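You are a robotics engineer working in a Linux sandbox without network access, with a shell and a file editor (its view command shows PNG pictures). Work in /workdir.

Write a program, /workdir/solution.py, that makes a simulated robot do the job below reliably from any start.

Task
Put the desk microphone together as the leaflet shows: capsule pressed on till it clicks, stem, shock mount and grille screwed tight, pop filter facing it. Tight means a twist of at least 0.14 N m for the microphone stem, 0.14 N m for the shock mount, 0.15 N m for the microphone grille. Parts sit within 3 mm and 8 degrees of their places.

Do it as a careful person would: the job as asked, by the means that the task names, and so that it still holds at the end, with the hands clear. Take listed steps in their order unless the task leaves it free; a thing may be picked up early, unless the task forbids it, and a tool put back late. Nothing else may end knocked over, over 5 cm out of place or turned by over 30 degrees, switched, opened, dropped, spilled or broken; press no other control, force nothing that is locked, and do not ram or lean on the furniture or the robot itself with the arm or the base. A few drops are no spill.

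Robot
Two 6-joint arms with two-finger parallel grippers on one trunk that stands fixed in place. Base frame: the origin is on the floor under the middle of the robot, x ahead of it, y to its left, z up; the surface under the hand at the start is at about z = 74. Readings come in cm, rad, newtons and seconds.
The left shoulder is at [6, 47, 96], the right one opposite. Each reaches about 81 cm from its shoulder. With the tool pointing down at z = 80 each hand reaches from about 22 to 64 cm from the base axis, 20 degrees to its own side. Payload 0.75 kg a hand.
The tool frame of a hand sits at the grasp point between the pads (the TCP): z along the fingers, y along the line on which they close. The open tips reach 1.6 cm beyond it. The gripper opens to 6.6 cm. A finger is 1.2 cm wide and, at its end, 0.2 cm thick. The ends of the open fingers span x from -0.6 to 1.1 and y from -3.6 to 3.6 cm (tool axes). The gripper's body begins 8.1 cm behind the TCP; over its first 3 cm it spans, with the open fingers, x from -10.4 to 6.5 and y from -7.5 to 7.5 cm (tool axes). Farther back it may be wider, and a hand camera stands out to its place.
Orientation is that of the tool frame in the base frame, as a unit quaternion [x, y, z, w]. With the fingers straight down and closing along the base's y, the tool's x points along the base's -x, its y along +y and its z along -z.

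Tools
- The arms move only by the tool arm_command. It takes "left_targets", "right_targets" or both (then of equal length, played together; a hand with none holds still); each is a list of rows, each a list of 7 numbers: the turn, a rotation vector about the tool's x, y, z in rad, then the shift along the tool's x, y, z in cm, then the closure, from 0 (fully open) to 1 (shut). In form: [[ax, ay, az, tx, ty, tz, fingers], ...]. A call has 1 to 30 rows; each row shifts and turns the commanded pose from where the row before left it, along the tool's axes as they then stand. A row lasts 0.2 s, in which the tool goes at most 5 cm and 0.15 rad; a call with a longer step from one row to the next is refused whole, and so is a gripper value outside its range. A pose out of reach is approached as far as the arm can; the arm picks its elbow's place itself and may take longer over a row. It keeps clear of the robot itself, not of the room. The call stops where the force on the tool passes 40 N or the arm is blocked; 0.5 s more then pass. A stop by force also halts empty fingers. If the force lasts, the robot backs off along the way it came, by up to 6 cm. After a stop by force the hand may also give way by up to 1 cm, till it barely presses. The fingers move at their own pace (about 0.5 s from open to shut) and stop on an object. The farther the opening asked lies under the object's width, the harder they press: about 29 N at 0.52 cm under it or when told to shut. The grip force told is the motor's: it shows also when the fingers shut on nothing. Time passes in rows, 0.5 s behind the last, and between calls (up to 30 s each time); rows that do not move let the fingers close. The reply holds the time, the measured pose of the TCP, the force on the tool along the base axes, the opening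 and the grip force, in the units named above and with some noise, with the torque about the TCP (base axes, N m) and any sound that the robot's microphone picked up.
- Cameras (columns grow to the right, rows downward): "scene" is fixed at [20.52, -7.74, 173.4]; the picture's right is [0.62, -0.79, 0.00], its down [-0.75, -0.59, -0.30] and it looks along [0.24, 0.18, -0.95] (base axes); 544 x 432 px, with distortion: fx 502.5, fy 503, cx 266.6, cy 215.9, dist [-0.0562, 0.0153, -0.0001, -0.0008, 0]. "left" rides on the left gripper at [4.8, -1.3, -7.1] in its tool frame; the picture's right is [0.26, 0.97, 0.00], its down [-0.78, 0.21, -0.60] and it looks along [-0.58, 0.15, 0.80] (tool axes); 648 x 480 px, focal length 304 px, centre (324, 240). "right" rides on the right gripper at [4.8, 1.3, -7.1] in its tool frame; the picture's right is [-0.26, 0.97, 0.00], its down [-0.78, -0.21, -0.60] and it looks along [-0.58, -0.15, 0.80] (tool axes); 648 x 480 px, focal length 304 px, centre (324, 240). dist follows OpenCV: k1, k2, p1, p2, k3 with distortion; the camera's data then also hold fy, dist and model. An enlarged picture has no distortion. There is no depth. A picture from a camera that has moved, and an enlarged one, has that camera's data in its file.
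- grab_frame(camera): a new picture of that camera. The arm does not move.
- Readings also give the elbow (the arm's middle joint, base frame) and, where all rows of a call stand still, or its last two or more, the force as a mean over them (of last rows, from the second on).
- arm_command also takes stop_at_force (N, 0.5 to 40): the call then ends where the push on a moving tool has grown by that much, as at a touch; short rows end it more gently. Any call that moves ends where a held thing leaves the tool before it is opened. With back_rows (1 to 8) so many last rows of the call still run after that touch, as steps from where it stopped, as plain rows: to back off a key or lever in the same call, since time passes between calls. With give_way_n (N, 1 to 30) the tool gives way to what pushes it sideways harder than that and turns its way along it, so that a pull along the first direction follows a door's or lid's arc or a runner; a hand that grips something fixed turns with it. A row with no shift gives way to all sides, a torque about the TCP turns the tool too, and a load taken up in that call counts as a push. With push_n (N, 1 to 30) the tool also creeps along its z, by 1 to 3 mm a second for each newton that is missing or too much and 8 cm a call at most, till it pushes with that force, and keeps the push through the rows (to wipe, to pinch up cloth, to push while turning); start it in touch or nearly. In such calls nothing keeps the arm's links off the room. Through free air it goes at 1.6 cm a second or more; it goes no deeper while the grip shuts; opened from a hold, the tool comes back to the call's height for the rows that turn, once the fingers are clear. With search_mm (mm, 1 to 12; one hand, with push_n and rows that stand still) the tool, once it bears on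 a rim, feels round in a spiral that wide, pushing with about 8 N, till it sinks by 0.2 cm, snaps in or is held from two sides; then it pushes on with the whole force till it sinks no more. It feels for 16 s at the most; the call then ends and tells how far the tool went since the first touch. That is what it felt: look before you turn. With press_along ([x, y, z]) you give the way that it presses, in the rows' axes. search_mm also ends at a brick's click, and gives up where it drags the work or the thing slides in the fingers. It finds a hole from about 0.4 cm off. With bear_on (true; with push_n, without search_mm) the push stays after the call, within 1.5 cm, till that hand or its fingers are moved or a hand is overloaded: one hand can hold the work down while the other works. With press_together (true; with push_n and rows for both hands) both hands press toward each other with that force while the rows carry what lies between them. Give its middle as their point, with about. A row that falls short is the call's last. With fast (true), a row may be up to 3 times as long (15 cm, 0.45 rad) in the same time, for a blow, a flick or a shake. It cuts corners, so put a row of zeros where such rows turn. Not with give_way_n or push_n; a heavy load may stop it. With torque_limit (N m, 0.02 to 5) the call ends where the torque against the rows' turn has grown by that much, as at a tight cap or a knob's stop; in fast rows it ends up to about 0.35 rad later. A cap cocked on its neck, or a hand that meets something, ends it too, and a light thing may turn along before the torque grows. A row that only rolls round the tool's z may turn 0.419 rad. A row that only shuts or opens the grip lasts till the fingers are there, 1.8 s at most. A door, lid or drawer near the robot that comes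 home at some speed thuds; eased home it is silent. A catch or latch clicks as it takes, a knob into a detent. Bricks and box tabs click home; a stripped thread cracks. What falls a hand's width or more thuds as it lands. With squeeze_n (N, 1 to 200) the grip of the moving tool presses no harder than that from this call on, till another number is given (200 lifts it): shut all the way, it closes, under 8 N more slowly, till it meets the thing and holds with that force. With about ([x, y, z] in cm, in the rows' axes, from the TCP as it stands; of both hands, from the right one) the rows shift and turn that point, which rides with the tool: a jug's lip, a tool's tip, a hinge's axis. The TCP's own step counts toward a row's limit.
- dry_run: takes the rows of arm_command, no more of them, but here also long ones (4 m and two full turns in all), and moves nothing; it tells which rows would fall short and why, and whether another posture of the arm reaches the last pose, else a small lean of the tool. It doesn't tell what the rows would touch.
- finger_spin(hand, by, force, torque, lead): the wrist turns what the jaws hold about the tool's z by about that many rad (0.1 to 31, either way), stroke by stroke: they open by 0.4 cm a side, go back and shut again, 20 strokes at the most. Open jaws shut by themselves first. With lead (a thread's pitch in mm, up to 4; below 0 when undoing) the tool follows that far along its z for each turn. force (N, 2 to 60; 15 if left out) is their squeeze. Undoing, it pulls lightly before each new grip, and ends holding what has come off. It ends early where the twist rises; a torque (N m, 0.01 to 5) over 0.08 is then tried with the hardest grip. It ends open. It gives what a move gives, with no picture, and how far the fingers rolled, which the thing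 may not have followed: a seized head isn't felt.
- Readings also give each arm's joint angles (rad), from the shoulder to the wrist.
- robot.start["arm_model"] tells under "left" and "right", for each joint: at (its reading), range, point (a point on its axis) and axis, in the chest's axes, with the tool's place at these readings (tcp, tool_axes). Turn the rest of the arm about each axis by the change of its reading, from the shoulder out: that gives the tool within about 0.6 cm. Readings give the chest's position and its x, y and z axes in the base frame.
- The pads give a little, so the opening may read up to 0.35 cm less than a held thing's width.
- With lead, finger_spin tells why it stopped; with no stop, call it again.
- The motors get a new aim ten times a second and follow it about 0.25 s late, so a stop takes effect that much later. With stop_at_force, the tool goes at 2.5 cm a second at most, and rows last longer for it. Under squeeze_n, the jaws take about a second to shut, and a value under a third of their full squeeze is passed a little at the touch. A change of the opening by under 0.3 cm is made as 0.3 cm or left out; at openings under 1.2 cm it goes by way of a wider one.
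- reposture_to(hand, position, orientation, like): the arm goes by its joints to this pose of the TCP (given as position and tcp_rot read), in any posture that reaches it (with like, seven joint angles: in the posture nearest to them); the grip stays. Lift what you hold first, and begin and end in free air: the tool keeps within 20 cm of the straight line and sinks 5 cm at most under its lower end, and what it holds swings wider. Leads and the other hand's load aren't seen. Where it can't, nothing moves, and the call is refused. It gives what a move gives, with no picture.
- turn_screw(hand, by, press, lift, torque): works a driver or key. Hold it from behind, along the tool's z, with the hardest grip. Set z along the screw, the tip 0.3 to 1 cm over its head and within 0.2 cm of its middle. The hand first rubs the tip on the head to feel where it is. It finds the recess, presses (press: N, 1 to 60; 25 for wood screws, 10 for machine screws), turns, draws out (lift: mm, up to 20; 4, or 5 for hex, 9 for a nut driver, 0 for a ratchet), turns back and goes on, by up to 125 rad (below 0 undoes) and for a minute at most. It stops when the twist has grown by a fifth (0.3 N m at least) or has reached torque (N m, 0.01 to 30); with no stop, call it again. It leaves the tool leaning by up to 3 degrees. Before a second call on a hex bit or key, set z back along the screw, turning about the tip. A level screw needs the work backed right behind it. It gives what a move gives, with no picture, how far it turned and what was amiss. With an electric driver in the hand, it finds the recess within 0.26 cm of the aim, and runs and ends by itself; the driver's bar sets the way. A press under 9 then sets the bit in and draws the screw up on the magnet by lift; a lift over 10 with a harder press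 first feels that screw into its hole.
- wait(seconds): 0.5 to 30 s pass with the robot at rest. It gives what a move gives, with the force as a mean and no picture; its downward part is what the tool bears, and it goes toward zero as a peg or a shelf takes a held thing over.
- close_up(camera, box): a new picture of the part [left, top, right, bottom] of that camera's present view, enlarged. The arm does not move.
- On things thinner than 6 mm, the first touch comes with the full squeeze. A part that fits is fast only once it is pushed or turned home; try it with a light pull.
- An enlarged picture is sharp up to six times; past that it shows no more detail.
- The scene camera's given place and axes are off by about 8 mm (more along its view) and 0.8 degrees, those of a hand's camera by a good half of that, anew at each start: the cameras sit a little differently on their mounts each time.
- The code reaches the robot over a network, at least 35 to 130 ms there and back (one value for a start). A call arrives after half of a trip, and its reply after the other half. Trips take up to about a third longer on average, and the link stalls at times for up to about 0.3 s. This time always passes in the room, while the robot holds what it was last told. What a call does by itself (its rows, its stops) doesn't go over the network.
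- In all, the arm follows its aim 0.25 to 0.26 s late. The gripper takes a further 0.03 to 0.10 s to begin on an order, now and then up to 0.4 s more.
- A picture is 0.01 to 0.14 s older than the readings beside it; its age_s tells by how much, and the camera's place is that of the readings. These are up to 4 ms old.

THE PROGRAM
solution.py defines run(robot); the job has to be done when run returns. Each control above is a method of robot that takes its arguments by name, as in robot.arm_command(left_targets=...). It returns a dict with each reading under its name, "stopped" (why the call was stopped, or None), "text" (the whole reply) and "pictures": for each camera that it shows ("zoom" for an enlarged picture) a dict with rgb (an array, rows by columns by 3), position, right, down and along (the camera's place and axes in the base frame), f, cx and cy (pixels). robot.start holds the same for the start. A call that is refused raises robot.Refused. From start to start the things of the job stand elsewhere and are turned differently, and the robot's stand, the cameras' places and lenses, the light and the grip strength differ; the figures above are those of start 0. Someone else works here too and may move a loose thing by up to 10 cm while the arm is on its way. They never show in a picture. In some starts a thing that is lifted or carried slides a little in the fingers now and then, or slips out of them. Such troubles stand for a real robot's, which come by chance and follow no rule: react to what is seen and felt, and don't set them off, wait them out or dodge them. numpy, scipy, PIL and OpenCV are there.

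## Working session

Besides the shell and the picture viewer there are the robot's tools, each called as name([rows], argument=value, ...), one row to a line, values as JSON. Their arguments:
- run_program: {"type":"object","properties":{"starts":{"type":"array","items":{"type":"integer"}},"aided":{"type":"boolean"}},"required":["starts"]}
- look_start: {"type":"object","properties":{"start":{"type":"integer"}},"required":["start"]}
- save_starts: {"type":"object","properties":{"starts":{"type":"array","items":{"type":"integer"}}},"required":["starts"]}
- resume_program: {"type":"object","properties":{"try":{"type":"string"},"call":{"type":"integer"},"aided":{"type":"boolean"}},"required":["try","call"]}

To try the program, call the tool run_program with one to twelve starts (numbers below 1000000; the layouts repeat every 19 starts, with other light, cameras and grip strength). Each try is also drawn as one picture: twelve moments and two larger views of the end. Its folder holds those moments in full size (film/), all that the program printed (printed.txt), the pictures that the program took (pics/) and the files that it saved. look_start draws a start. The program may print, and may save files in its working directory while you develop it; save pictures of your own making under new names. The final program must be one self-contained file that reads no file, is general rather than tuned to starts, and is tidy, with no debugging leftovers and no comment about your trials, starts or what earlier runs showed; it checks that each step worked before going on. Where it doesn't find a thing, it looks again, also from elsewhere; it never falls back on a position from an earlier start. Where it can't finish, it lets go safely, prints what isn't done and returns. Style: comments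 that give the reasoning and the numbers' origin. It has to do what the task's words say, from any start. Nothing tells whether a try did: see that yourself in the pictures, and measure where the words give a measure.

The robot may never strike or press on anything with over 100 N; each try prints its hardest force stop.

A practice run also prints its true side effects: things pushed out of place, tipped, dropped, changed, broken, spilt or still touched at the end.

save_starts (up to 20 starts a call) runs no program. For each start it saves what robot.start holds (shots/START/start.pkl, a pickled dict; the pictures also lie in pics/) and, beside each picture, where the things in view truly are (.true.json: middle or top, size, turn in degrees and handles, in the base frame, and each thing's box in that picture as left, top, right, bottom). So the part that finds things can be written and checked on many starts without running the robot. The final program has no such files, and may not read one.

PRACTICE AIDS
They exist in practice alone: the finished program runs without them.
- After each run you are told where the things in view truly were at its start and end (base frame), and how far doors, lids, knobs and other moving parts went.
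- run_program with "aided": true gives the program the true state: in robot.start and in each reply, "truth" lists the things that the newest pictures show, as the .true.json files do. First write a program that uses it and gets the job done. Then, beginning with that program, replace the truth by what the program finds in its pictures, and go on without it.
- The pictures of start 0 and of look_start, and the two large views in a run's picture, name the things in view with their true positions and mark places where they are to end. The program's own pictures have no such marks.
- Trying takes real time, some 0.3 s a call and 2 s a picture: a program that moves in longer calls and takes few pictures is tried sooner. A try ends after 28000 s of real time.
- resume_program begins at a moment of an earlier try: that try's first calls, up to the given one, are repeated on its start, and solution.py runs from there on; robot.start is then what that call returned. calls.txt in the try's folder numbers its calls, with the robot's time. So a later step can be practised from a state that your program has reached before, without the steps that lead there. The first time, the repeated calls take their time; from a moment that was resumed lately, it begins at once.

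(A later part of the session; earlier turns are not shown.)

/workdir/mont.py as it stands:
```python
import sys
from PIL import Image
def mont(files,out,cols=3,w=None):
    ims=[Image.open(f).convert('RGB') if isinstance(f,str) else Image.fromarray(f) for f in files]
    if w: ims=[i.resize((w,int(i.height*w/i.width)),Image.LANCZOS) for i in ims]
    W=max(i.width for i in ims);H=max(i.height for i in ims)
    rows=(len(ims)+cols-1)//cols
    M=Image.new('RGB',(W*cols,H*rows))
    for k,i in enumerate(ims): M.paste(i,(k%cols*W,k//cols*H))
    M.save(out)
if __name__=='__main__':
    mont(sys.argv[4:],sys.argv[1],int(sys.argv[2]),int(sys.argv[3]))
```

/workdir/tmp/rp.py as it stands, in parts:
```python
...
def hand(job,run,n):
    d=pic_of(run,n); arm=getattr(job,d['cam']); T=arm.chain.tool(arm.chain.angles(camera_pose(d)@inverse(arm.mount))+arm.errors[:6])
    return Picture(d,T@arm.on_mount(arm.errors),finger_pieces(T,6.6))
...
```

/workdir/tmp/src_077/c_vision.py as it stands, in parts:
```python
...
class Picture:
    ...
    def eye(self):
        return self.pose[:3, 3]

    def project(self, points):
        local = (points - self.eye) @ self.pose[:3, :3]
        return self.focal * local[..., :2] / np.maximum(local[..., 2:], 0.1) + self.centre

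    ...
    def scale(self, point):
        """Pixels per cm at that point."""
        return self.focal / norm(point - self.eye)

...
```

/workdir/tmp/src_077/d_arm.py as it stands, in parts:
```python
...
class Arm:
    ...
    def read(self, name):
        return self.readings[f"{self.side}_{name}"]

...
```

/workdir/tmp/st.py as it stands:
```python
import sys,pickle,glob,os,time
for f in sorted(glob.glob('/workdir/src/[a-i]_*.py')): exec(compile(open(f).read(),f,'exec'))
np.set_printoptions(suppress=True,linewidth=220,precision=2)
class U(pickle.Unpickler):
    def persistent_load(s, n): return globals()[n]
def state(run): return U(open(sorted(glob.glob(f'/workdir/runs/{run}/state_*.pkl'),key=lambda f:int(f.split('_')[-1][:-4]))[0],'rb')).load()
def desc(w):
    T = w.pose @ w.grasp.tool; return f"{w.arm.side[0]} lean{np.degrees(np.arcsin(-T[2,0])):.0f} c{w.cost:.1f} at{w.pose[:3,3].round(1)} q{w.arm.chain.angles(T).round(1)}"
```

```bash
cd /workdir; ls runs/077_start70/fits | grep grille | head -20; ls runs/077_start70/pics | wc -l; ls runs/077_start70/pics | sed -n 1,400p | tr '\n' ' ' | cut -c1-300; grep -n "grab_frame\|close_up" runs/077_start70/calls.txt | awk '$0 ~ /8[0-3][0-9]/' | head -20; cat tmp/rp.py
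```

```text
0783_find_grille.jpg
0783_find_grille.pkl
0832_find_grille.jpg
0832_find_grille.pkl
0836_find_grille.jpg
0836_find_grille.pkl
0848_measLS_grille.jpg
0848_measLS_grille.pkl
0848_measL_grille.jpg
0848_measL_grille.pkl
0848_meas_grille.jpg
0848_meas_grille.pkl
0851_measLS_grille.jpg
0851_measLS_grille.pkl
0851_measL_grille.jpg
0851_measL_grille.pkl
0851_meas_grille.jpg
0851_meas_grille.pkl
0864_find_grille.jpg
0864_find_grille.pkl
432
000_left.json 000_left.png 000_right.json 000_right.png 000_scene.json 000_scene.png 005_zoom.json 005_zoom.png 006_zoom.json 006_zoom.png 007_zoom.json 007_zoom.png 008_zoom.json 008_zoom.png 009_zoom.json 009_zoom.png 010_zoom.json 010_zoom.png 014_left.json 014_left.png 016_left.json 016_left.png
514:514 814.8 s grab_frame
518:518 823.9 s grab_frame
522:522 828.7 s grab_frame
800:800 1232.1 s grab_frame
802:802 1234.9 s grab_frame
804:804 1238.0 s grab_frame
806:806 1241.5 s grab_frame
810:810 1255.9 s grab_frame
812:812 1259.2 s grab_frame
814:814 1262.0 s grab_frame
816:816 1265.1 s grab_frame
819:819 1276.4 s grab_frame
821:821 1279.5 s grab_frame
823:823 1282.8 s grab_frame
825:825 1298.2 s grab_frame
827:827 1301.1 s grab_frame
829:829 1304.4 s grab_frame
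832:832 1325.5 s grab_frame
836:836 1329.0 s grab_frame
1171:1171 1809.6 s grab_frame
exec(open('/workdir/tmp/st.py').read())
import json
sys.path.insert(0,'/workdir')
from mont import mont
def pic_of(run,n):
    calls=[int(l.split()[0]) for l in open(f'/workdir/runs/{run}/calls.txt') if 'grab_frame' in l or 'close_up' in l]
    files=sorted(glob.glob(f'/workdir/runs/{run}/pics/*.png'),key=lambda f:int(os.path.basename(f).split('_')[0]))[3:]
    path=files[calls.index(n)]
    d=json.load(open(path[:-4]+'.json')); d['rgb']=cv2.imread(path)[...,::-1].copy(); d['cam']=path.split('_')[-1][:-4]; return d
def hand(job,run,n):
    d=pic_of(run,n); arm=getattr(job,d['cam']); T=arm.chain.tool(arm.chain.angles(camera_pose(d)@inverse(arm.mount))+arm.errors[:6])
    return Picture(d,T@arm.on_mount(arm.errors),finger_pieces(T,6.6))
def scene(job,run,n):
    it=iter(range(n,n+20))
    class R:
        def close_up(s,**k): return {'pictures':{'zoom':pic_of(run,next(it))}}
    job.robot=R(); job.use=lambda a:0
    return job.overview()
def draw(pic,solids,T,size=260):
    o=(255*(pic.smooth/255)**.7).astype('u1')
    uv=pic.outline(solids,T,4/pic.scale(T[:3,3]))[1]
    if not len(uv): return np.zeros((size,size,3),'u1')
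    c=(uv.min(0)+uv.max(0))/2; k=min(4,.6*size/np.ptp(uv,axis=0).max())
    o=cv2.warpAffine(o,np.c_[np.eye(2)*k,size/2-k*c],(size,size),flags=cv2.INTER_CUBIC)
    for u in (uv-c)*k+size/2: cv2.circle(o,tuple((u*16).astype(int).tolist()),12,(255,0,0),-1,cv2.LINE_AA,4)
    return o
def known(job,run,call,skip=()):
    "poses as last fitted before that call, from the truth in the fit pickles"
    f=[f for f in sorted(glob.glob(f'/workdir/runs/{run}/fits/*.pkl')) if int(os.path.basename(f)[:4])<=call][-1]
    return pickle.load(open(f,'rb'))
def truth_pose(t):
    T = turn(UP * t['yaw'] * DEG) @ turn(Y * t['tilt'] * DEG); return placed(T, t['centre'] - T[:3, 2] * t['size'][2] / 2)
```

```bash
cd /workdir; cat src/c_vision.py
```

```text
# ---------------------------------------------------------------- pictures

DESK = grid(np.arange(26, 66, 2), np.arange(-44, 30, 2)) + UP * TABLE  # mostly bare table


def camera_pose(data):
    T = shift(data["position"])
    T[:3, :3] = Rotation.from_matrix(np.c_[data["right"], data["down"], data["along"]]).as_matrix()
    return T


def dimness(colours):
    """A gain that lifts edges on dark parts to about the strength of those on bright ones."""
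    return 8 / np.sqrt(colours.mean(-1) + 4)


def facings(normals):
    """Which of eight directions each edge faces."""
    return np.round(bearing(normals) * 8 / np.pi).astype(int) % 8


class Picture:
    """A pinhole picture, its camera's pose, and the solids (with their poses) known to be in the way."""

    def __init__(self, data, pose, blockers=()):
        self.pose, self.blockers = pose, list(blockers)
        self.focal, self.centre = data["f"], np.array([data["cx"], data["cy"]])
        self.size = np.array(data["rgb"].shape[1::-1])
        self.smooth = cv2.GaussianBlur(data["rgb"].astype("f4"), (0, 0), 1.0)

        # The strength of the edges that face each of eight directions, capped so that all clear ones count alike.
        across, down = (cv2.Sobel(self.smooth, -1, *order) / 8 for order in ((1, 0), (0, 1)))
        gain = dimness(self.smooth)
        along = [norm(across * math.cos(k * np.pi / 8) + down * math.sin(k * np.pi / 8)) * gain for k in range(8)]
        levels = (np.clip((along[k] - 0.7 * along[k - 4] - 1) * 64, 0, 255).astype(np.uint8) for k in range(8))
        self.facing = np.array([cv2.dilate(level, None) for level in levels])

        # Each pixel's brightness, blueness and redness, as logs of ratios to the table's colour.
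        logs, pixels = np.log(self.smooth + 4), self.project(DESK)
        seen = self.sees(DESK)
        table = np.median(self.lookup(logs, pixels[seen]) if seen.any() else logs.reshape(-1, 3), 0)
        self.tints = (logs - table) @ np.array([[1 / 3, -1, 1], [1 / 3, 0, -1], [1 / 3, 1, 0]], "f4")
        self.bare = (abs(self.tints - [-0.15, -0.02, 0]) < [0.5, 0.13, 0.065]).all(-1)  # the table, lit or shaded
        self.scenery = np.zeros_like(self.bare)  # what is known to show none of the parts

    @property
    def eye(self):
        return self.pose[:3, 3]

    def project(self, points):
        local = (points - self.eye) @ self.pose[:3, :3]
        return self.focal * local[..., :2] / np.maximum(local[..., 2:], 0.1) + self.centre

    def ray(self, pixel):
        return np.insert((pixel - self.centre) / self.focal, 2, 1, -1) @ self.pose[:3, :3].T

    def onto(self, pixel, height):
        """The point at that height which the pixel shows (a far one if it looks upward)."""
        ray = self.ray(pixel)
        return self.eye + ray * (height - self.eye[2]) / min(ray[2], -1e-3)

    def scale(self, point):
        """Pixels per cm at that point."""
        return self.focal / norm(point - self.eye)

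    def inside(self, pixels, border=3):
        return ((pixels > border) & (pixels < self.size - 1 - border)).all(-1)

    def lookup(self, image, pixels):
        pixels = np.clip(pixels + 0.5, 0, self.size - 1).astype(int)
        return image[pixels[..., 1], pixels[..., 0]]

    def sees(self, points):
        open_to_view = (depths(self.eye, points - self.eye, self.blockers, INSET) > 1).all(0)
        return self.inside(self.project(points)) & open_to_view

    def behind(self, pieces):
        """The same picture, with these solids in the way too."""
        other = copy.copy(self)
        other.blockers = self.blockers + pieces
        return other

    def changes(self, earlier):
        """Where the picture differs from an earlier one of the same view by more than the grain."""
        return abs(cv2.blur(self.tints - earlier.tints, (5, 5)) / [0.25, 0.1, 0.06]).max(-1) > 1

    def shows(self, name, T):
        """Whether most of the part would be in view at that pose."""
        points = apply(T, SKIN[name][::len(SKIN[name]) // 20])
        return self.sees(points).mean() > 0.6

    def colouring(self, name, T):
        """The share of the part that has the right colour at that pose, and the share of bare table round it."""
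        corners, margin = self.project(apply(T, CORNERS[name])), 0.7 * self.scale(T[:3, 3])
        pixels = grid(*np.linspace(corners.min(0) - margin, corners.max(0) + margin, 36).T)[:, :2]
        pixels = pixels[self.inside(pixels)]
        found = depths(self.eye, self.ray(pixels), [(solid, T) for solid in SHAPES[name]] + self.blockers)
        missed, right, total = found.min(0) == np.inf, 0, 1e-9
        for paint, (mean, spread) in TINTS.items():
            own = np.isin(found.argmin(0), [k for k, solid in enumerate(SHAPES[name]) if solid.paint == paint])
            fitting = norm((self.lookup(self.tints, pixels[own & ~missed]) - mean) / spread) < 2.3
            if len(fitting):  # by the root of its area, so that a small patch of another paint counts too
                right, total = right + fitting.mean() * len(fitting) ** 0.5, total + len(fitting) ** 0.5
        return right / total, self.lookup(self.bare, pixels[missed]).sum() / max(1, missed.sum())

    def mask(self, pieces):
        """The pixels covered by these solids, each with its pose."""
        mask = np.zeros(self.size[::-1], np.uint8)
        for solid, T in pieces:
            corners = apply(T, solid.corners)
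            if ((corners - self.eye) @ self.pose[:3, 2]).max() > 1:
                cv2.fillConvexPoly(mask, cv2.convexHull(self.project(corners).round().astype("i4")), 1)
        return mask

    def outline(self, solids, T, spacing):
        """The visible edge points of a shape at pose T, their pixels and the edges' normals in the picture."""
        points, directions = outline(solids, apply(inverse(T), self.eye), spacing)
        points = apply(T, points)
        pixels = self.project(points)
        along = self.project(points + 0.01 * directions @ T[:3, :3].T) - pixels
        normals = along[:, ::-1] * [1, -1] / (norm(along)[:, None] + 1e-9)
        seen = np.flatnonzero(self.sees(points))
        cells = (pixels[seen] / (0.7 * spacing * self.scale(T[:3, 3]))).round() @ [1, 10000]
        seen = np.sort(seen[np.unique(cells, return_index=True)[1]])  # edges that fall on one another count once
        return points[seen], pixels[seen], normals[seen]

    def match(self, pixels, normals, radius):
        """The best mean strength of edges along an outline moved by up to radius (px), and that move."""
        width = 2 * int(radius) + 1
        scores = sum(cv2.getRectSubPix(self.facing[way], (width, width), pixel, patchType=cv2.CV_32F)
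                     for way, pixel in zip(facings(normals), pixels.round()))
        _, score, _, where = cv2.minMaxLoc(scores)
        return score / 255 / len(pixels), np.array(where) - width // 2

    def edges(self, pixels, normals, spread):
        """How far along each normal (px) the likeliest edge lies, and a weight from its strength."""
        reach = int(3 * spread) + 2
        steps = np.arange(-reach - 1, reach + 2)
        line = pixels[:, None] + normals[:, None] * steps[:, None]
        aside = (normals[:, ::-1] * [1, -1])[:, None]
        profile = sum(cv2.remap(self.smooth, (line + k * aside).astype("f4"), None, cv2.INTER_LINEAR,
                                borderMode=cv2.BORDER_REPLICATE) for k in (-1.5, 0, 1.5)) / 3
        slope = norm(profile[:, 2:] - profile[:, :-2]) / 2
        before, here, after = slope[:, :-2], slope[:, 1:-1], slope[:, 2:]
        strength = here * dimness(profile[:, 2:-2])
        peaks = (here >= after) & (here > before) & (strength > 1.5)  # the grain stays under 1.5
        merit = peaks * np.sqrt(strength) * np.exp(-0.5 * (steps[2:-2] / spread) ** 2)
        best = np.arange(len(pixels)), merit.argmax(1)
        a, b, c = before[best], here[best], after[best]
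        found = merit[best] > 0.3
        offsets = steps[2:-2][best[1]] + 0.5 * (a - c) / (a - 2 * b + c - 1e-9)
        return np.where(found, offsets, 0), found * np.minimum(strength[best] / 8, 1)


class Fit:
    """The pose near a guess at which a shape's edges lie best on those in one or more pictures.

    sigma tells how far the guess may be off: three turns about the axes of frame, then three shifts along them.
    The search begins at start, and looks for edges as far as reach (cm) at first. length is that of the visible
    outline, quality the share of it that ends on an edge, merit the same less a toll for straying from the guess,
    and information the inverse covariance that the pictures give.
    """

    def __init__(self, pictures, solids, guess, sigma, reach=0.4, frame=None, start=None):
        frame = shift(guess[:3, 3]) if frame is None else frame
        to_frame = np.kron(np.eye(2), frame[:3, :3].T)
        to_frame[3:, :3] = frame[:3, :3].T @ np.cross(np.eye(3), (frame - guess)[:3, 3]).T
        prior = to_frame.T @ np.diag(1 / np.square(sigma)) @ to_frame
        scale = pictures[0].scale(guess[:3, 3])
        self.pose, self.information = guess if start is None else start, np.zeros((6, 6))
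        self.quality = self.merit = self.length = 0.0
        close = max(1, 0.05 * scale)  # the shapes are good to about 0.05 cm
        for spread in np.geomspace(max(reach * scale, 2), 1.5 * close, 7):
            rows = []
            for picture in pictures:
                points, pixels, normals = picture.outline(solids, self.pose, 4 / scale)
                if len(points) < 10:
                    self.length = 0.0
                    return
                motions = [np.cross(axis, points - self.pose[:3, 3]) for axis in np.eye(3)] + list(np.eye(3))
                slopes = [((picture.project(points + 1e-3 * m) - pixels) * normals).sum(1) / 1e-3 for m in motions]
                rows.append((np.transpose(slopes), *picture.edges(pixels, normals, spread)))
            J, offsets, strengths = map(np.concatenate, zip(*rows))
            change, gone, self.length = np.zeros(6), difference(guess, self.pose), len(J) * 4 / scale
            for _ in range(4):
                misses = offsets - J @ change
                weights = strengths / (1 + (2 * misses / spread) ** 2) ** 2 / spread ** 2
                self.information = J.T @ (J * weights[:, None])
                change = np.linalg.solve(self.information + prior, J.T @ (weights * offsets) - prior @ gone)
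            self.pose = nudged(self.pose, change)
        self.quality = np.mean((abs(misses) < close) & (strengths > 0.2))
        self.merit = self.quality - 0.005 * gone @ prior @ gone


DRAWS = np.random.default_rng(0).normal(0, 1.2, (20000, 6))


def best_fit(pictures, solids, guess, sigma, frame=None):
    """A single fit may cling to a shadow, or to the wrong one of two close edges. So poses are drawn from all
    over the guess's range, and fits are begun at the 24 distinct ones whose outlines lie most on edges."""
    frame = shift(guess[:3, 3]) if frame is None else frame
    best = Fit(pictures, solids, guess, sigma, 0.2, frame)
    moves, scores = np.zeros((len(DRAWS), 4, 4)) + np.eye(4), -0.005 * np.square(DRAWS).sum(1)
    moves[:, :3] = np.dstack([Rotation.from_rotvec(DRAWS[:, :3] * sigma[:3]).as_matrix(), DRAWS[:, 3:] * sigma[3:]])
    for picture in pictures:
        points, _, normals = picture.outline(solids, guess, 3 / picture.scale(guess[:3, 3]))
        if len(points) < 20:
            return best
        some = np.linspace(0, len(points) - 1, 100).astype(int)
        points, ways = apply(inverse(frame), points[some]), facings(normals[some])
        for poses, share in zip(np.split(frame @ moves, 20), np.split(scores, 20)):
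            pixels = picture.project(np.c_[points, np.ones(100)] @ poses[:, :3].transpose(0, 2, 1))
            x, y = np.clip(pixels + 0.5, 0, picture.size - 1).astype(int).T
            share += picture.facing[ways[:, None], y, x].mean(0) / 255 / len(pictures)
    moves = moves[np.argsort(-scores)[:1000]]
    places = np.array([apply(M, points[::20]) for M in moves])
    for _ in range(24):
        if len(moves):
            fit = Fit(pictures, solids, guess, sigma, 0.12, frame, frame @ moves[0] @ inverse(frame) @ guess)
            best = max(best, fit, key=lambda fit: fit.merit)
            distinct = norm(places - places[0]).max(1) > 0.1 + 0.3 * min(sigma[3], 0.7)
            moves, places = moves[distinct], places[distinct]
    return best


def sighted(picture, solids, guess, span):
    """The guess, swung about the camera to where the shape's outline matches best within span (rad).

    This is for a camera whose aim is not yet known: its error moves and rolls the whole picture.
    """
    _, pixels, normals = picture.outline(solids, guess, 6 / picture.scale(guess[:3, 3]))
    if len(pixels) < 20:
        return guess
    centre = pixels.mean(0)
    _, move, roll = max(((*picture.match((pixels - centre) @ about(2, roll)[:2, :2].T * size + centre, normals,
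                                         span * picture.focal), roll)
                         for roll in np.linspace(-span / 2, span / 2, 2 * int(span / 0.06) + 1)
                         for size in np.linspace(0.94, 1.06, 7)), key=lambda match: match[0])
    ray = picture.ray(centre) / norm(picture.ray(centre))
    swing = aligning(ray, picture.ray(centre + move)) @ turn(ray * roll)
    return shift(picture.eye) @ swing @ shift(-picture.eye) @ guess


def best_match(picture, name, guess, radius):
    """How well the part's outline matches at best when shifted level by up to radius, and the pose there."""
    centre = middle(name, guess)
    _, pixels, normals = picture.outline(SHAPES[name], guess, HEIGHT[name] ** 0.5 / 5)
    if len(pixels) < 20:
        return 0, guess
    score, move = picture.match(pixels, normals, radius * picture.scale(centre))
    return score, shift(picture.onto(picture.project(centre) + move, centre[2]) - centre) @ guess


def likeness(picture, name, fit):
    """The fit's quality, lowered where the colours are wrong or there is no table round it (as in the leaflet)."""
    right, bare = picture.colouring(name, fit.pose)
    return fit.quality * right * min(1, 0.5 + bare)


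def refined(picture, name, guess, tilting=0.01, sinking=0.2):
    """The likeness and the fit of the part, from a close guess that may be tilted (rad) and too high or low (cm)."""
    fit = Fit([picture], SHAPES[name], guess, [tilting, tilting, 0.15, 0.3 + sinking, 0.3 + sinking, sinking])
    return likeness(picture, name, fit), fit


def evidence(picture, name, fit):
    """Of two stances with like outlines, the true one explains more edges; chance gives a likeness of 0.2."""
    return (likeness(picture, name, fit) - 0.2) * fit.length


class Calibration:
    """Sightings of the base and of the fingers by the hand cameras, and the arms' errors that explain them."""

    # Expected sizes: the readings are "2 to 6 degrees" off, the cameras half a degree and half a cm.
    SIGMA = np.r_[0.03, 0.012, 0.015, 0.05, 0.03, 0.05, [0.01] * 3, [0.5] * 3]

    def __init__(self, arms, guess):
        self.arms, self.guess, self.sightings, self.fingers = arms, guess, [], {}
        self.change = np.zeros(3)  # how the base is turned and shifted on the table, from the guess

    def base(self, change=None):
        return nudged(self.guess, np.r_[0, 0, self.change if change is None else change, 0])

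    def add_base(self, arm, picture, pose, information):
        axes = np.kron(np.eye(2), picture.pose[:3, :3])
        # Play in the joints adds about 0.1 degree and 0.1 cm to what the picture leaves open.
        covariance = np.linalg.inv(axes.T @ information @ axes) + np.diag([0.002 ** 2] * 3 + [0.1 ** 2] * 3)
        self.sightings.append((self.arms.index(arm), arm.q - arm.errors[:6], inverse(picture.pose) @ pose,
                               np.linalg.inv(np.linalg.cholesky(covariance))))
        self.solve()

    def add_fingers(self, arm, pictures):
        """In the median of pictures from many poses only the fingers stay sharp."""
        picture = copy.copy(pictures[0])
        picture.smooth = np.median([p.smooth for p in pictures], 0)
        lines = np.r_[FINGER_LINES, FINGER_LINES * [1, -1, 1]]
        points = np.linspace(lines[:, 0], lines[:, 1], 10)
        for spread in (8, 5, 3, 2):
            picture.pose = arm.on_mount(arm.errors)
            pixels = picture.project(points)
            along = np.gradient(pixels, axis=0).reshape(-1, 2)
            pixels, normals = pixels.reshape(-1, 2), along[:, ::-1] * [1, -1] / norm(along)[:, None]
            offsets, strengths = picture.edges(pixels, normals, spread)
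            self.fingers[self.arms.index(arm)] = (picture, points.reshape(-1, 3), pixels + normals * offsets[:, None],
                                                  normals * strengths[:, None] / spread)
            self.solve()

    def solve(self):
        x = least_squares(self.misfit, np.r_[self.arms[0].errors, self.arms[1].errors, self.change],
                          loss="soft_l1", f_scale=2, x_scale="jac", ftol=1e-4).x
        self.arms[0].errors, self.arms[1].errors, self.change = x[:12], x[12:24], x[24:]

    def misfit(self, x):
        errors, base = x[:24].reshape(2, 12), self.base(x[24:])
        mounts = [arm.on_mount(own) for arm, own in zip(self.arms, errors)]
        misses = [weight @ difference(seen, inverse(self.arms[k].chain.tool(q + errors[k, :6]) @ mounts[k]) @ base)
                  for k, q, seen, weight in self.sightings]
        for k, (picture, points, pixels, normals) in self.fingers.items():
            picture.pose = mounts[k]
            misses.append(((picture.project(points) - pixels) * normals).sum(1))
        return np.concatenate([*misses, (errors / self.SIGMA).ravel(), x[24:] / [0.03, 1.5, 1.5]])
```

```bash
cd /workdir; export OMP_NUM_THREADS=1 OPENBLAS_NUM_THREADS=1; cat tmp/st.py; cat > tmp/t70.py <<'E'
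exec(open('/workdir/tmp/rp.py').read())
run='077_start70'; job=state(run)
place=np.array([35.2,16.8,76.2]); ims=[]
for n in (825,827,829,832):
    p=hand(job,run,n); uv=p.project(place); k=3; size=320
    o=(255*(p.smooth/255)**.7).astype('u1'); k=size/(9*p.scale(place))
    ims.append(cv2.warpAffine(o,np.c_[np.eye(2)*k,size/2-k*uv],(size,size),flags=cv2.INTER_CUBIC))
cv2.imwrite('tmp/o.png',np.hstack(ims)[...,::-1])
E
python3 tmp/t70.py; python3 mont.py tmp/o2.png 4 320 runs/077_start70/fits/{0836_find,0848_meas,0864_find,0885_measL,0904_find,0996_meas,1155_find,1190_find}_grille.jpg; python3 -c "
import cv2,numpy as np
a,b=cv2.imread('tmp/o.png'),cv2.imread('tmp/o2.png'); cv2.imwrite('tmp/o.png',np.vstack([a,b[:,:1280]]))"
```

```text
import sys,pickle,glob,os,time
for f in sorted(glob.glob('/workdir/src/[a-i]_*.py')): exec(compile(open(f).read(),f,'exec'))
np.set_printoptions(suppress=True,linewidth=220,precision=2)
class U(pickle.Unpickler):
    def persistent_load(s, n): return globals()[n]
def state(run): return U(open(sorted(glob.glob(f'/workdir/runs/{run}/state_*.pkl'),key=lambda f:int(f.split('_')[-1][:-4]))[0],'rb')).load()
def desc(w):
    T = w.pose @ w.grasp.tool; return f"{w.arm.side[0]} lean{np.degrees(np.arcsin(-T[2,0])):.0f} c{w.cost:.1f} at{w.pose[:3,3].round(1)} q{w.arm.chain.angles(T).round(1)}"
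```

View /workdir/tmp/o.png

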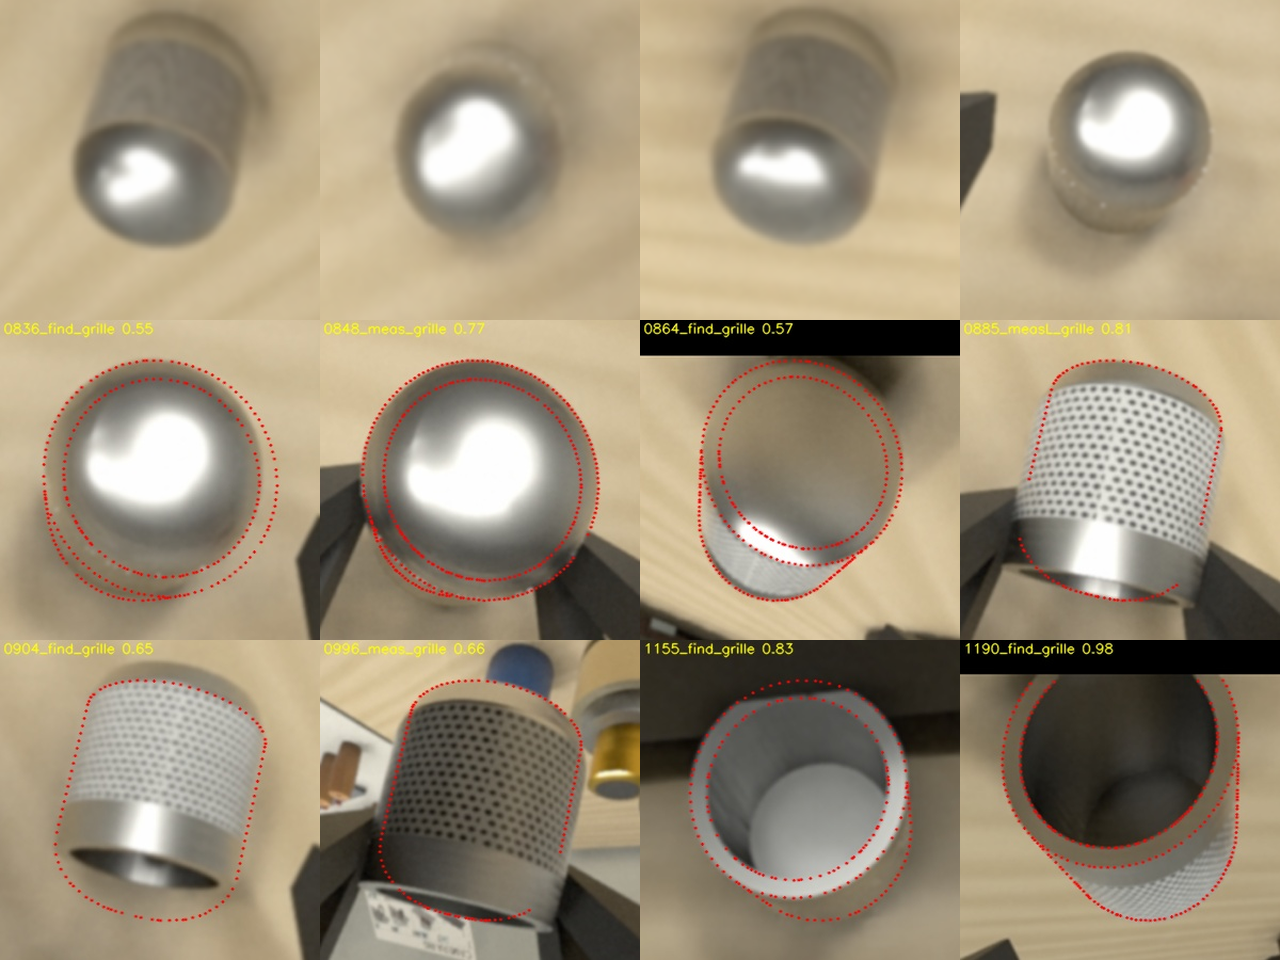

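```bash
cd /workdir; cat src/b_shapes.py; sed -n 1,98p src/a_head.py | grep -v "^import\|^from\|^$" | head -90
```

```text
# ---------------------------------------------------------------- shapes

INSET = 0.02  # solids are shrunk by this much so as not to hide their own edges


class Solid:
    """A convex piece of a thing, with what is needed to draw its edges and to hide others."""

    def __init__(self, corners, paint=None):
        self.corners, self.paint = np.asarray(corners, float), paint
        self.centre = self.corners.mean(0)
        self.radius = norm(self.corners - self.centre).max()
        hull = ConvexHull(self.corners)
        planes = hull.equations
        self.planes = np.unique(planes.round(5), axis=0)
        face, side = np.nonzero(hull.neighbors > np.arange(len(planes))[:, None])
        faces = planes[np.c_[face, hull.neighbors[face, side]]]
        ends = hull.simplices[face[:, None], (side[:, None] + [1, 2]) % 3]
        bend = (faces[:, 0, :3] * faces[:, 1, :3]).sum(1)
        real = bend < 0.99999
        self.edges, self.faces = self.corners[ends[real]], faces[real]
        self.sharp = bend[real] < 0.8  # flatter bends are facets of a round face and don't show

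    def moved(self, T):
        return Solid(apply(T, self.corners), self.paint)

    def distance(self, points):
        """How far outside the points lie, at the least."""
        return (np.inner(self.planes[:, :3], points).T + self.planes[:, 3]).T.max(0)

    def skin(self):
        """Points all over the surface, at most 1 cm apart."""
        ticks = [np.linspace(a, b, int(b - a) + 2) for a, b in zip(self.corners.min(0), self.corners.max(0))]
        points = np.array(list(itertools.product(*ticks)))
        points = np.r_[self.corners, points[abs(self.distance(points) + 0.45) < 0.5]]
        return points[np.unique((points / 0.7).round(), axis=0, return_index=True)[1]]

    def depth(self, eye, rays, inset=0.0):
        """At what multiple of its length each ray from eye enters the solid, shrunk by inset (inf if it misses)."""
        normals = self.planes[:, :3]
        slopes = rays @ normals.T + 1e-12
        crossings = -(normals @ eye + self.planes[:, 3] + inset) / slopes
        enters = np.where(slopes < 0, crossings, 0).max(1)
        return np.where(enters < np.where(slopes > 0, crossings, np.inf).min(1), enters, np.inf)


def lathe(profile, y=0.0):
    angles = np.arange(32) * np.pi / 16
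    return Solid([(r * np.cos(a), y + r * np.sin(a), z) for r, z in profile for a in angles])


def rod(radius, low, high, y=0.0):
    return lathe([(radius, low), (radius, high)], y)


def patch(radius, height):
    """A round hole or marking on a flat end."""
    return rod(radius, height, height + 0.005)


def dome(radius, low, high):
    return [(0.3 + (radius - 0.3) * np.cos(a), low + (high - low) * np.sin(a)) for a in np.linspace(0, np.pi / 2, 7)]


def slab(half_x, half_y, levels, radius=0.0, y=0.0):
    """A block with upright edges rounded to radius; each level is (inset, height)."""
    return Solid([(sx * (half_x - radius - inset + radius * np.cos(a)),
                   y + sy * (half_y - radius - inset + radius * np.sin(a)), z)
                  for inset, z in levels for a in np.linspace(0, np.pi / 2, 7) for sx in (-1, 1) for sy in (-1, 1)])


def square_peg(low, high, y=0.0):
    return slab(0.4, 0.4, [(0, low), (0, high - 0.2), (0.1, high)], y=y)


def disc(radius, half):
    angles = np.arange(48) * np.pi / 24
    return Solid([DISC + (radius * np.cos(a), y, radius * np.sin(a)) for a in angles for y in (-half, half)])


def outline(solids, eye, spacing):
    """Points along the edges that show from eye, and the edges' directions there."""
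    points, directions = [], []
    for solid in solids:
        front = solid.faces[..., :3] @ eye + solid.faces[..., 3] > 0
        edges = solid.edges[(front[:, 0] != front[:, 1]) | (solid.sharp & front.all(1))]
        spans = edges[:, 1] - edges[:, 0]
        run = np.r_[0, np.cumsum(norm(spans))]
        at = np.arange(spacing / 2, run[-1], spacing)
        k = np.searchsorted(run, at) - 1
        directions.append(spans[k] / norm(spans[k])[:, None])
        points.append(edges[k, 0] + directions[-1] * (at - run[k])[:, None])
    points, directions = np.concatenate(points), np.concatenate(directions)
    seen = np.min([solid.depth(eye, points - eye, INSET) for solid in solids], 0) > 1
    return points[seen], directions[seen]


def depths(eye, rays, pieces, inset=0.0):
    """The depth along each ray of each of these solids, given with their poses."""
    found, directions = np.full((len(pieces), len(rays)), np.inf), rays / norm(rays)[:, None]
    for row, (solid, T) in zip(found, pieces):
        towards = apply(T, solid.centre) - eye
        close = towards @ towards - (directions @ towards) ** 2 < solid.radius ** 2
        if close.any():
            row[close] = solid.depth(apply(inverse(T), eye), rays[close] @ T[:3, :3], inset)
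    return found


def painted(**groups):
    """The solids of all groups, each marked with its group's paint."""
    return [Solid(solid.corners, paint) for paint, solids in groups.items() for solid in solids]


# All sizes were fitted to the edges in hand-camera pictures. A part's origin is the middle of its underside.
STUD = np.array([0, 1.65, 0])  # the microphone's axis on the base
PEG = np.array([0, -4.98, 0])  # the post's axis on the base
DISC = np.array([0, 0, 6])  # the middle of the filter's disc
SHAPES = {
    "base": painted(grey=[slab(5.47, 7.13, [(0, 0.07), (0, 1.06), (0.04, 1.14), (0.12, 1.18)], 2.18),
                          lathe([(1.79, 1.18), (1.39, 2.03)], STUD[1])],
                    steel=[lathe([(0.33, 2.03), (0.33, 3.0), (0.26, 3.1)], STUD[1]), square_peg(1.18, 2.7, PEG[1])]),
    "stem": painted(steel=[rod(1.35, 0.03, 1.28), rod(0.91, 1.28, 3.65),
                           lathe([(0.35, 3.65), (0.35, 4.45), (0.28, 4.55)])], hole=[patch(0.36, 0.025)]),
    "mount": painted(black=[rod(1.5, 0.07, 1.45), rod(2.45, 1.45, 4.33), rod(2.88, 2.75, 3.2)],
                     hole=[patch(2.13, 4.33), patch(0.36, 0.065)]),
    "body": painted(champagne=[rod(2.1, 0.07, 5.49), rod(2.1, 5.92, 7.74)], black=[rod(2.1, 5.49, 5.92)],
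                    steel=[lathe([(1.73, 7.74), (1.73, 8.18), (1.62, 8.38)])],
                    brass=[lathe([(0.27, 8.38), (0.27, 8.87), (0.19, 9.07)])]),
    "capsule": painted(brass=[lathe([(1.05, 0.07), (1.05, 1.54), (0.89, 1.83)])], black=[patch(0.75, 1.83)],
                       hole=[patch(0.28, 0.065)]),
    "grille": painted(steel=[lathe([(2.1, 0.07)] + dome(2.1, 3.17, 4.46))], shiny=[patch(1.76, 0.065)]),
    "foam": painted(blue=[lathe([(2.83, 0.07)] + dome(2.83, 3.86, 5.73)), patch(2.15, 0.065)]),
    "post": painted(black=[slab(0.88, 0.88, [(0, 0.04), (0, 2.13)]), rod(0.78, 9.81, 10.19)],
                    steel=[rod(0.58, 2.13, 9.81), square_peg(10.19, 11.67)]),
    "filter": painted(black=[slab(0.87, 0.87, [(0, 0.04), (0, 2.01)]), disc(3.97, 0.39)], grey=[disc(3.48, 0.395)]),
    "board": painted(wood=[slab(8, 3, [(0, 0.07), (0, 1.08)])]
                     + [square_peg(1.08, 2.45).moved(shift(x * X)) for x in (-5, 3.5)]),
}

# At first the post and the filter stand on the board's pegs; the three are looked for as one shape.
RACKED = {"board": np.eye(4), "post": shift([-5, 0, 1.25]), "filter": shift([3.5, 0, 1.25])}
SHAPES["rack"] = [solid.moved(T) for name, T in RACKED.items() for solid in SHAPES[name]]
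CORNERS = {name: np.concatenate([solid.corners for solid in solids]) for name, solids in SHAPES.items()}
HEIGHT = {name: corners[:, 2].max() for name, corners in CORNERS.items()}
RADIUS = {name: norm(corners[:, :2]).max() for name, corners in CORNERS.items()}
SKIN = {name: np.concatenate([solid.skin() for solid in solids]) for name, solids in SHAPES.items()}
ROUND = ("stem", "mount", "body", "capsule", "grille", "foam")
PLATES = SHAPES["base"][0], SHAPES["board"][0]  # a part may come to lie on these
CUPS = ("mount", "capsule", "grille", "foam")  # these can also stand on their heads

# Each paint's brightness, blueness and redness (logs of ratios to the table's) in many pictures: mean and spread.
# The grille's shiny inside is white from above and dark from the side, so it has no entry.
TINTS = {"black": ((-1.1, 0.17, -0.05), (0.45, 0.28, 0.1)), "blue": ((-0.75, 1.15, -0.43), (0.5, 0.35, 0.17)),
         "brass": ((-0.55, -0.8, 0.13), (0.45, 0.45, 0.1)), "champagne": ((-0.3, -0.14, 0.03), (0.35, 0.17, 0.06)),
         "grey": ((-0.66, 0.39, -0.13), (0.25, 0.14, 0.06)), "hole": ((-1.8, 0.0, 0.0), (0.7, 0.8, 0.25)),
         "steel": ((-0.2, 0.22, -0.08), (0.45, 0.17, 0.065)), "wood": ((-0.4, -0.28, 0.13), (0.25, 0.12, 0.05))}

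# One finger, from its pad outward (y), as four cross-sections from the tip to the gripper's body.
FINGER = np.array([[(x, y, z) for x in xs for y in (-0.08, back)] for xs, back, z in (
    ((0, 1.2), 0.2, 1.6), ((-0.55, 1.9), 0.9, -1.5), ((-1.0, 2.6), 2.0, -3.7), ((-1.8, 2.6), 2.4, -8))])
FINGERS = [(side, Solid(FINGER[k:k + 2].reshape(-1, 3) * [1, side, 1])) for side in (-1, 1) for k in range(3)]
# The lines that outline an open finger in its hand's pictures: the tip, the pad's far edge and the back.
FINGER_LINES = np.array([[(0.2, 3.23, 1.56), (0.9, 3.23, 1.56)], [(0.05, 3.23, 1.4), (-0.4, 3.23, -1.05)],
                         [(1.21, 2.95, 1.4), (1.74, 3.84, -1.05)]])
# The gripper's rail, camera and motor block, from the robot's description and from pictures of it.
GRIPPER = [Solid(list(itertools.product(*spans))) for spans in (
    ((-2.8, 2.8), (-7.5, 7.5), (-11.5, -8.1)), ((2.8, 6.8), (-3, 3), (-12, -6.8)),
    ((-10.4, 2.8), (-3.5, 3.5), (-15, -10.2)))]
GRIPPER_SKIN = np.concatenate([np.linspace(*solid.edges.swapaxes(0, 1), 6).reshape(-1, 3) for solid in GRIPPER])


def finger_pieces(tool, gap):
    """The solids of a hand's fingers, each with its pose."""
    return [(solid, tool @ shift(Y * side * gap / 2)) for side, solid in FINGERS]


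def middle(name, T):
    return apply(T, UP * HEIGHT[name] / 2)


def resting(name, spot, heading=0.0, tilt=0.0):
    """The part's pose on the table with its middle over spot, its axis tipped toward heading."""
    on_face = name == "filter" and tilt > 80 * DEG
    T = turn(UP * heading) @ turn(Y * tilt) @ turn(UP * np.pi / 2 * on_face)
    return shift(np.r_[spot[:2] - middle(name, T)[:2], TABLE + 0.07 - apply(T, CORNERS[name])[:, 2].min()]) @ T


def levelled(name, T):
    """The pose of a standing part, set exactly upright on the table."""
    return shift(np.r_[middle(name, T)[:2], TABLE]) @ turn(UP * bearing(T[:, 0]))
"""Put the desk microphone together, in the leaflet's order.
The scene camera finds the parts. Each arm then calibrates itself on pictures of the base, because its
readings are off by degrees and the joints take a part from about 0.15 cm only. The base is slid to where
the right hand can stand upright over it. Each part is then fetched, measured in the fingers, felt onto
its seat, screwed or pressed home, and looked at again.
Units: cm, rad, N. A pose is a 4 x 4 matrix in the base frame.
"""
TABLE = 74.0
X, Y, UP = np.eye(3)
DEG = np.pi / 180
class Trouble(Exception):
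    """A step did not go as planned; the caller looks again and retries."""
class Askew(Trouble):
    """A part sits badly on its seat or in the fingers; it is known where it is, and can be taken anew."""
# ---------------------------------------------------------------- poses
def shift(vector):
    T = np.eye(4)
    T[:3, 3] = vector
    return T
def turn(vector):
    T = np.eye(4)
    T[:3, :3] = cv2.Rodrigues(np.asarray(vector, float))[0]
    return T
def inverse(T):
    return np.linalg.inv(T)
def apply(T, points):
    return np.asarray(points, float) @ T[:3, :3].T + T[:3, 3]
def placed(T, position):
    """The orientation of T at another position."""
    return shift(position - T[:3, 3]) @ T
def difference(A, B):
    """Turn (about A's origin) and shift that take pose A to pose B, in base axes."""
    return np.r_[Rotation.from_matrix(B[:3, :3] @ A[:3, :3].T).as_rotvec(), B[:3, 3] - A[:3, 3]]
def nudged(T, change):
    """The reverse of difference."""
    return placed(turn(change[:3]) @ T, T[:3, 3] + change[3:])
def aligning(a, b):
    """The least turn that takes direction a to direction b."""
    axis = np.cross(a, b)
    return turn(axis / (norm(axis) + 1e-12) * np.arctan2(norm(axis), a @ b))
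def norm(vectors):
    return np.sqrt(np.einsum("...i,...i", vectors, vectors))
def bearing(vector):
    return np.arctan2(vector[..., 1], vector[..., 0])
def wrapped(angle, period=2 * np.pi):
    return (angle + period / 2) % period - period / 2
def hand_pose(heading, lean=0.0):
    """Fingers down with the tool's -x along heading, then leaning toward it (which lowers the camera)."""
    return turn(UP * heading) @ turn(Y * (np.pi - lean))
def grid(xs, ys):
    return np.stack(np.meshgrid(xs, ys, [0.0], indexing="ij"), -1).reshape(-1, 3)
```

```bash
cd /workdir; sed -n 150,226p src/e_cell.py; cat tmp/t61.py; grep -a "stance" runs/*/log.txt | awk '{print $4}' | sort | uniq -c
```

```text
        other = self.left if arm is self.right else self.right
        return arm.look().behind(other.pieces() + [(solid, other.pose) for solid in GRIPPER])

    def pieces(self, without=()):
        return [(solid, T) for name, T in self.poses.items() if name not in without for solid in SHAPES[name]]

    def racked(self, name):
        return name in RACKED and self.poses[name][2, 3] > TABLE + 0.6 and self.poses[name][2, 2] > 0.9

    def on_table(self, name):
        """Whether the part is loose on the table, the base's plate or the board, and not on a peg or a seat."""
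        return (name in ORDER and name in self.poses and name not in self.built and not self.racked(name)
                and apply(self.poses[name], CORNERS[name])[:, 2].min() < TABLE + 1.8)

    def refute(self, name, reason):
        self.refuted.append((name, self.poses[name]))
        raise Trouble(reason)

    def is_refuted(self, name, T):
        return any(other == name and norm(middle(name, P) - middle(name, T)) < 1.5 and P[:3, 2] @ T[:3, 2] > 0.9
                   for other, P in self.refuted)

    def lifted(self, name, T):
        """A pose on the table, raised onto the base's plate or the board if the part's middle is over one."""
        point = middle(name, T) * [1, 1, 0] + UP * (TABLE + 0.5)
        over = any(solid in PLATES and solid.distance(apply(inverse(P), point)) < 0 for solid, P in self.pieces([name]))
        return shift(1.15 * UP * over) @ T

    def candidates(self, name, picture, stances):
        """Poses at which the part may be, anywhere in the picture, in any of these stances.

        The picture is searched in tiles of 4 degrees, within which the outline hardly changes.
        """
        known = picture.mask([piece for piece in self.pieces() if piece[0] not in PLATES] + picture.blockers)
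        room = distance_transform_edt(picture.bare | picture.scenery | (cv2.dilate(known, None, iterations=4) > 0))
        tile, matches, poses = picture.focal / 14, [], []
        for pixel in grid(*(np.arange(tile / 2, size, tile) for size in picture.size))[:, :2]:
            spot = picture.onto(pixel, TABLE + HEIGHT[name] / 3)
            if picture.lookup(room, pixel) < 0.7 * tile and 16 < spot[0] < 78 and abs(spot[1]) < 46:
                matches += [best_match(picture, name, resting(name, spot, *stance), 0.7 * tile / picture.scale(spot))
                            for stance in stances]
        for _, T in sorted(matches, key=lambda match: -match[0]):
            if len(poses) < 30 and all(norm(difference(T, other) * [3, 3, 3, 1, 1, 1]) > 1.5 for other in poses):
                poses.append(T)
        picture = picture.behind(self.pieces())
        found = [refined(picture, name, best_match(picture, name, self.lifted(name, T), 1)[1], *self.doubt)
                 for T in poses]
        return [fit.pose for _, fit in sorted(found, key=lambda one: -one[0])[:5]]

    def judge(self, name, guess, pictures):
        """The mean likeness in the three best of the nearest pictures that show the place, and the best pose."""
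        centre, found = middle(name, guess), []
        if centre[0] > 75 or abs(centre[1]) > 46 or self.is_refuted(name, guess):
            return 0, guess
        radius = 1.3 + 2 * self.doubt[1]
        for picture in sorted(pictures, key=lambda picture: -picture.scale(centre)):
            picture = picture.behind(self.pieces([name]))
            if len(found) < 6 and picture.shows(name, guess):
                found.append(refined(picture, name, best_match(picture, name, guess, radius)[1], *self.doubt))
        found = sorted(found, key=lambda one: -one[0])[:3]
        if not found:
            return 0, guess
        # A part that has been moved can't be where the scene camera has seen something else all along.
        scene, pose = pictures[0], found[0][1].pose
        stale = scene.lookup(scene.scenery, scene.project(apply(pose, SKIN[name]))).mean()
        return np.mean([score for score, _ in found]) * (1 - 0.4 * stale), pose

    def identify(self, names, pictures, fallen=False):
        """Search one picture after the other for these parts; all pictures judge what is found."""
        for picture in pictures:
            found = [(*self.judge(name, T, pictures), name) for name in names if name not in self.poses
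                     for T in self.candidates(name, picture, stances(name, fallen))]
            for score, T, name in sorted(found, key=lambda one: -one[0]):
                apart = all(solid in PLATES or solid.distance(apply(inverse(P), middle(name, T))) > 0.3
                            for solid, P in self.pieces())
                # A standing part scores 0.55 and more. A fallen one may score less, but is then examined anyway.
                if score > (0.25 if fallen and name in ORDER else 0.45) and apart and name not in self.poses:
exec(open('/workdir/tmp/rp.py').read())
import re
run='076_start61'; job=state(run); job.doubt=.01,.17; job.convincing=.4; job.use=lambda a:0; board=job.poses['board']
calls=[int(l.split()[0]) for l in open(f'/workdir/runs/{run}/calls.txt') if 'grab_frame' in l]
rows=[]
for l in open(f'/workdir/runs/{run}/log.txt',errors='ignore').read().split('\n'):
    m=re.match(r'\s*(\d+)\s+\d+\s+examine filter \[(.*)\]',l)
    if m: c0=int(m[1]); g=np.array(m[2].split(),float)
    m=re.match(r'\s*(\d+)\s+\d+\s+stance filter (\S+) .*\(\[(.*)\], (\S+), (\S+)\)',l)
    if m and int(m[1]) in (1273,1330,1390,1453,1514,1573,1634,1694):
        t=np.array(m[3].split(','),float)
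        pics=[hand(job,run,n) for n in calls if c0<n<=int(m[1]) and pic_of(run,n)['cam']!='scene']
        it=iter(pics); job.view=lambda *a,**k:[p for p in [next(it,None)] if p]
        job.poses={'board':board,'filter':resting('filter',g,0,93*DEG)}; job.refuted=[]
        job.examine('filter'); T=job.poses.get('filter'); ok=T is not None; T=T if ok else job.refuted[-1][1]
        ps=[p.behind(job.pieces(['filter'])) for p in pics]
        print(m[1],'true',m[4],m[5],'was',m[2],'now',round(np.degrees(np.arccos(np.clip(T[2,2],-1,1)))),ok,'like',np.round([refined(p,'filter',T)[0] for p in ps],2),'off',(middle('filter',T)-t).round(1),flush=True)
        rows.append(np.hstack([draw(p,SHAPES['filter'],T,260) for p in (ps+ps)[:3]]))

      4 body
     12 capsule
     67 filter
      5 foam
     65 grille
     30 post
    158 stance
      5 stem
```

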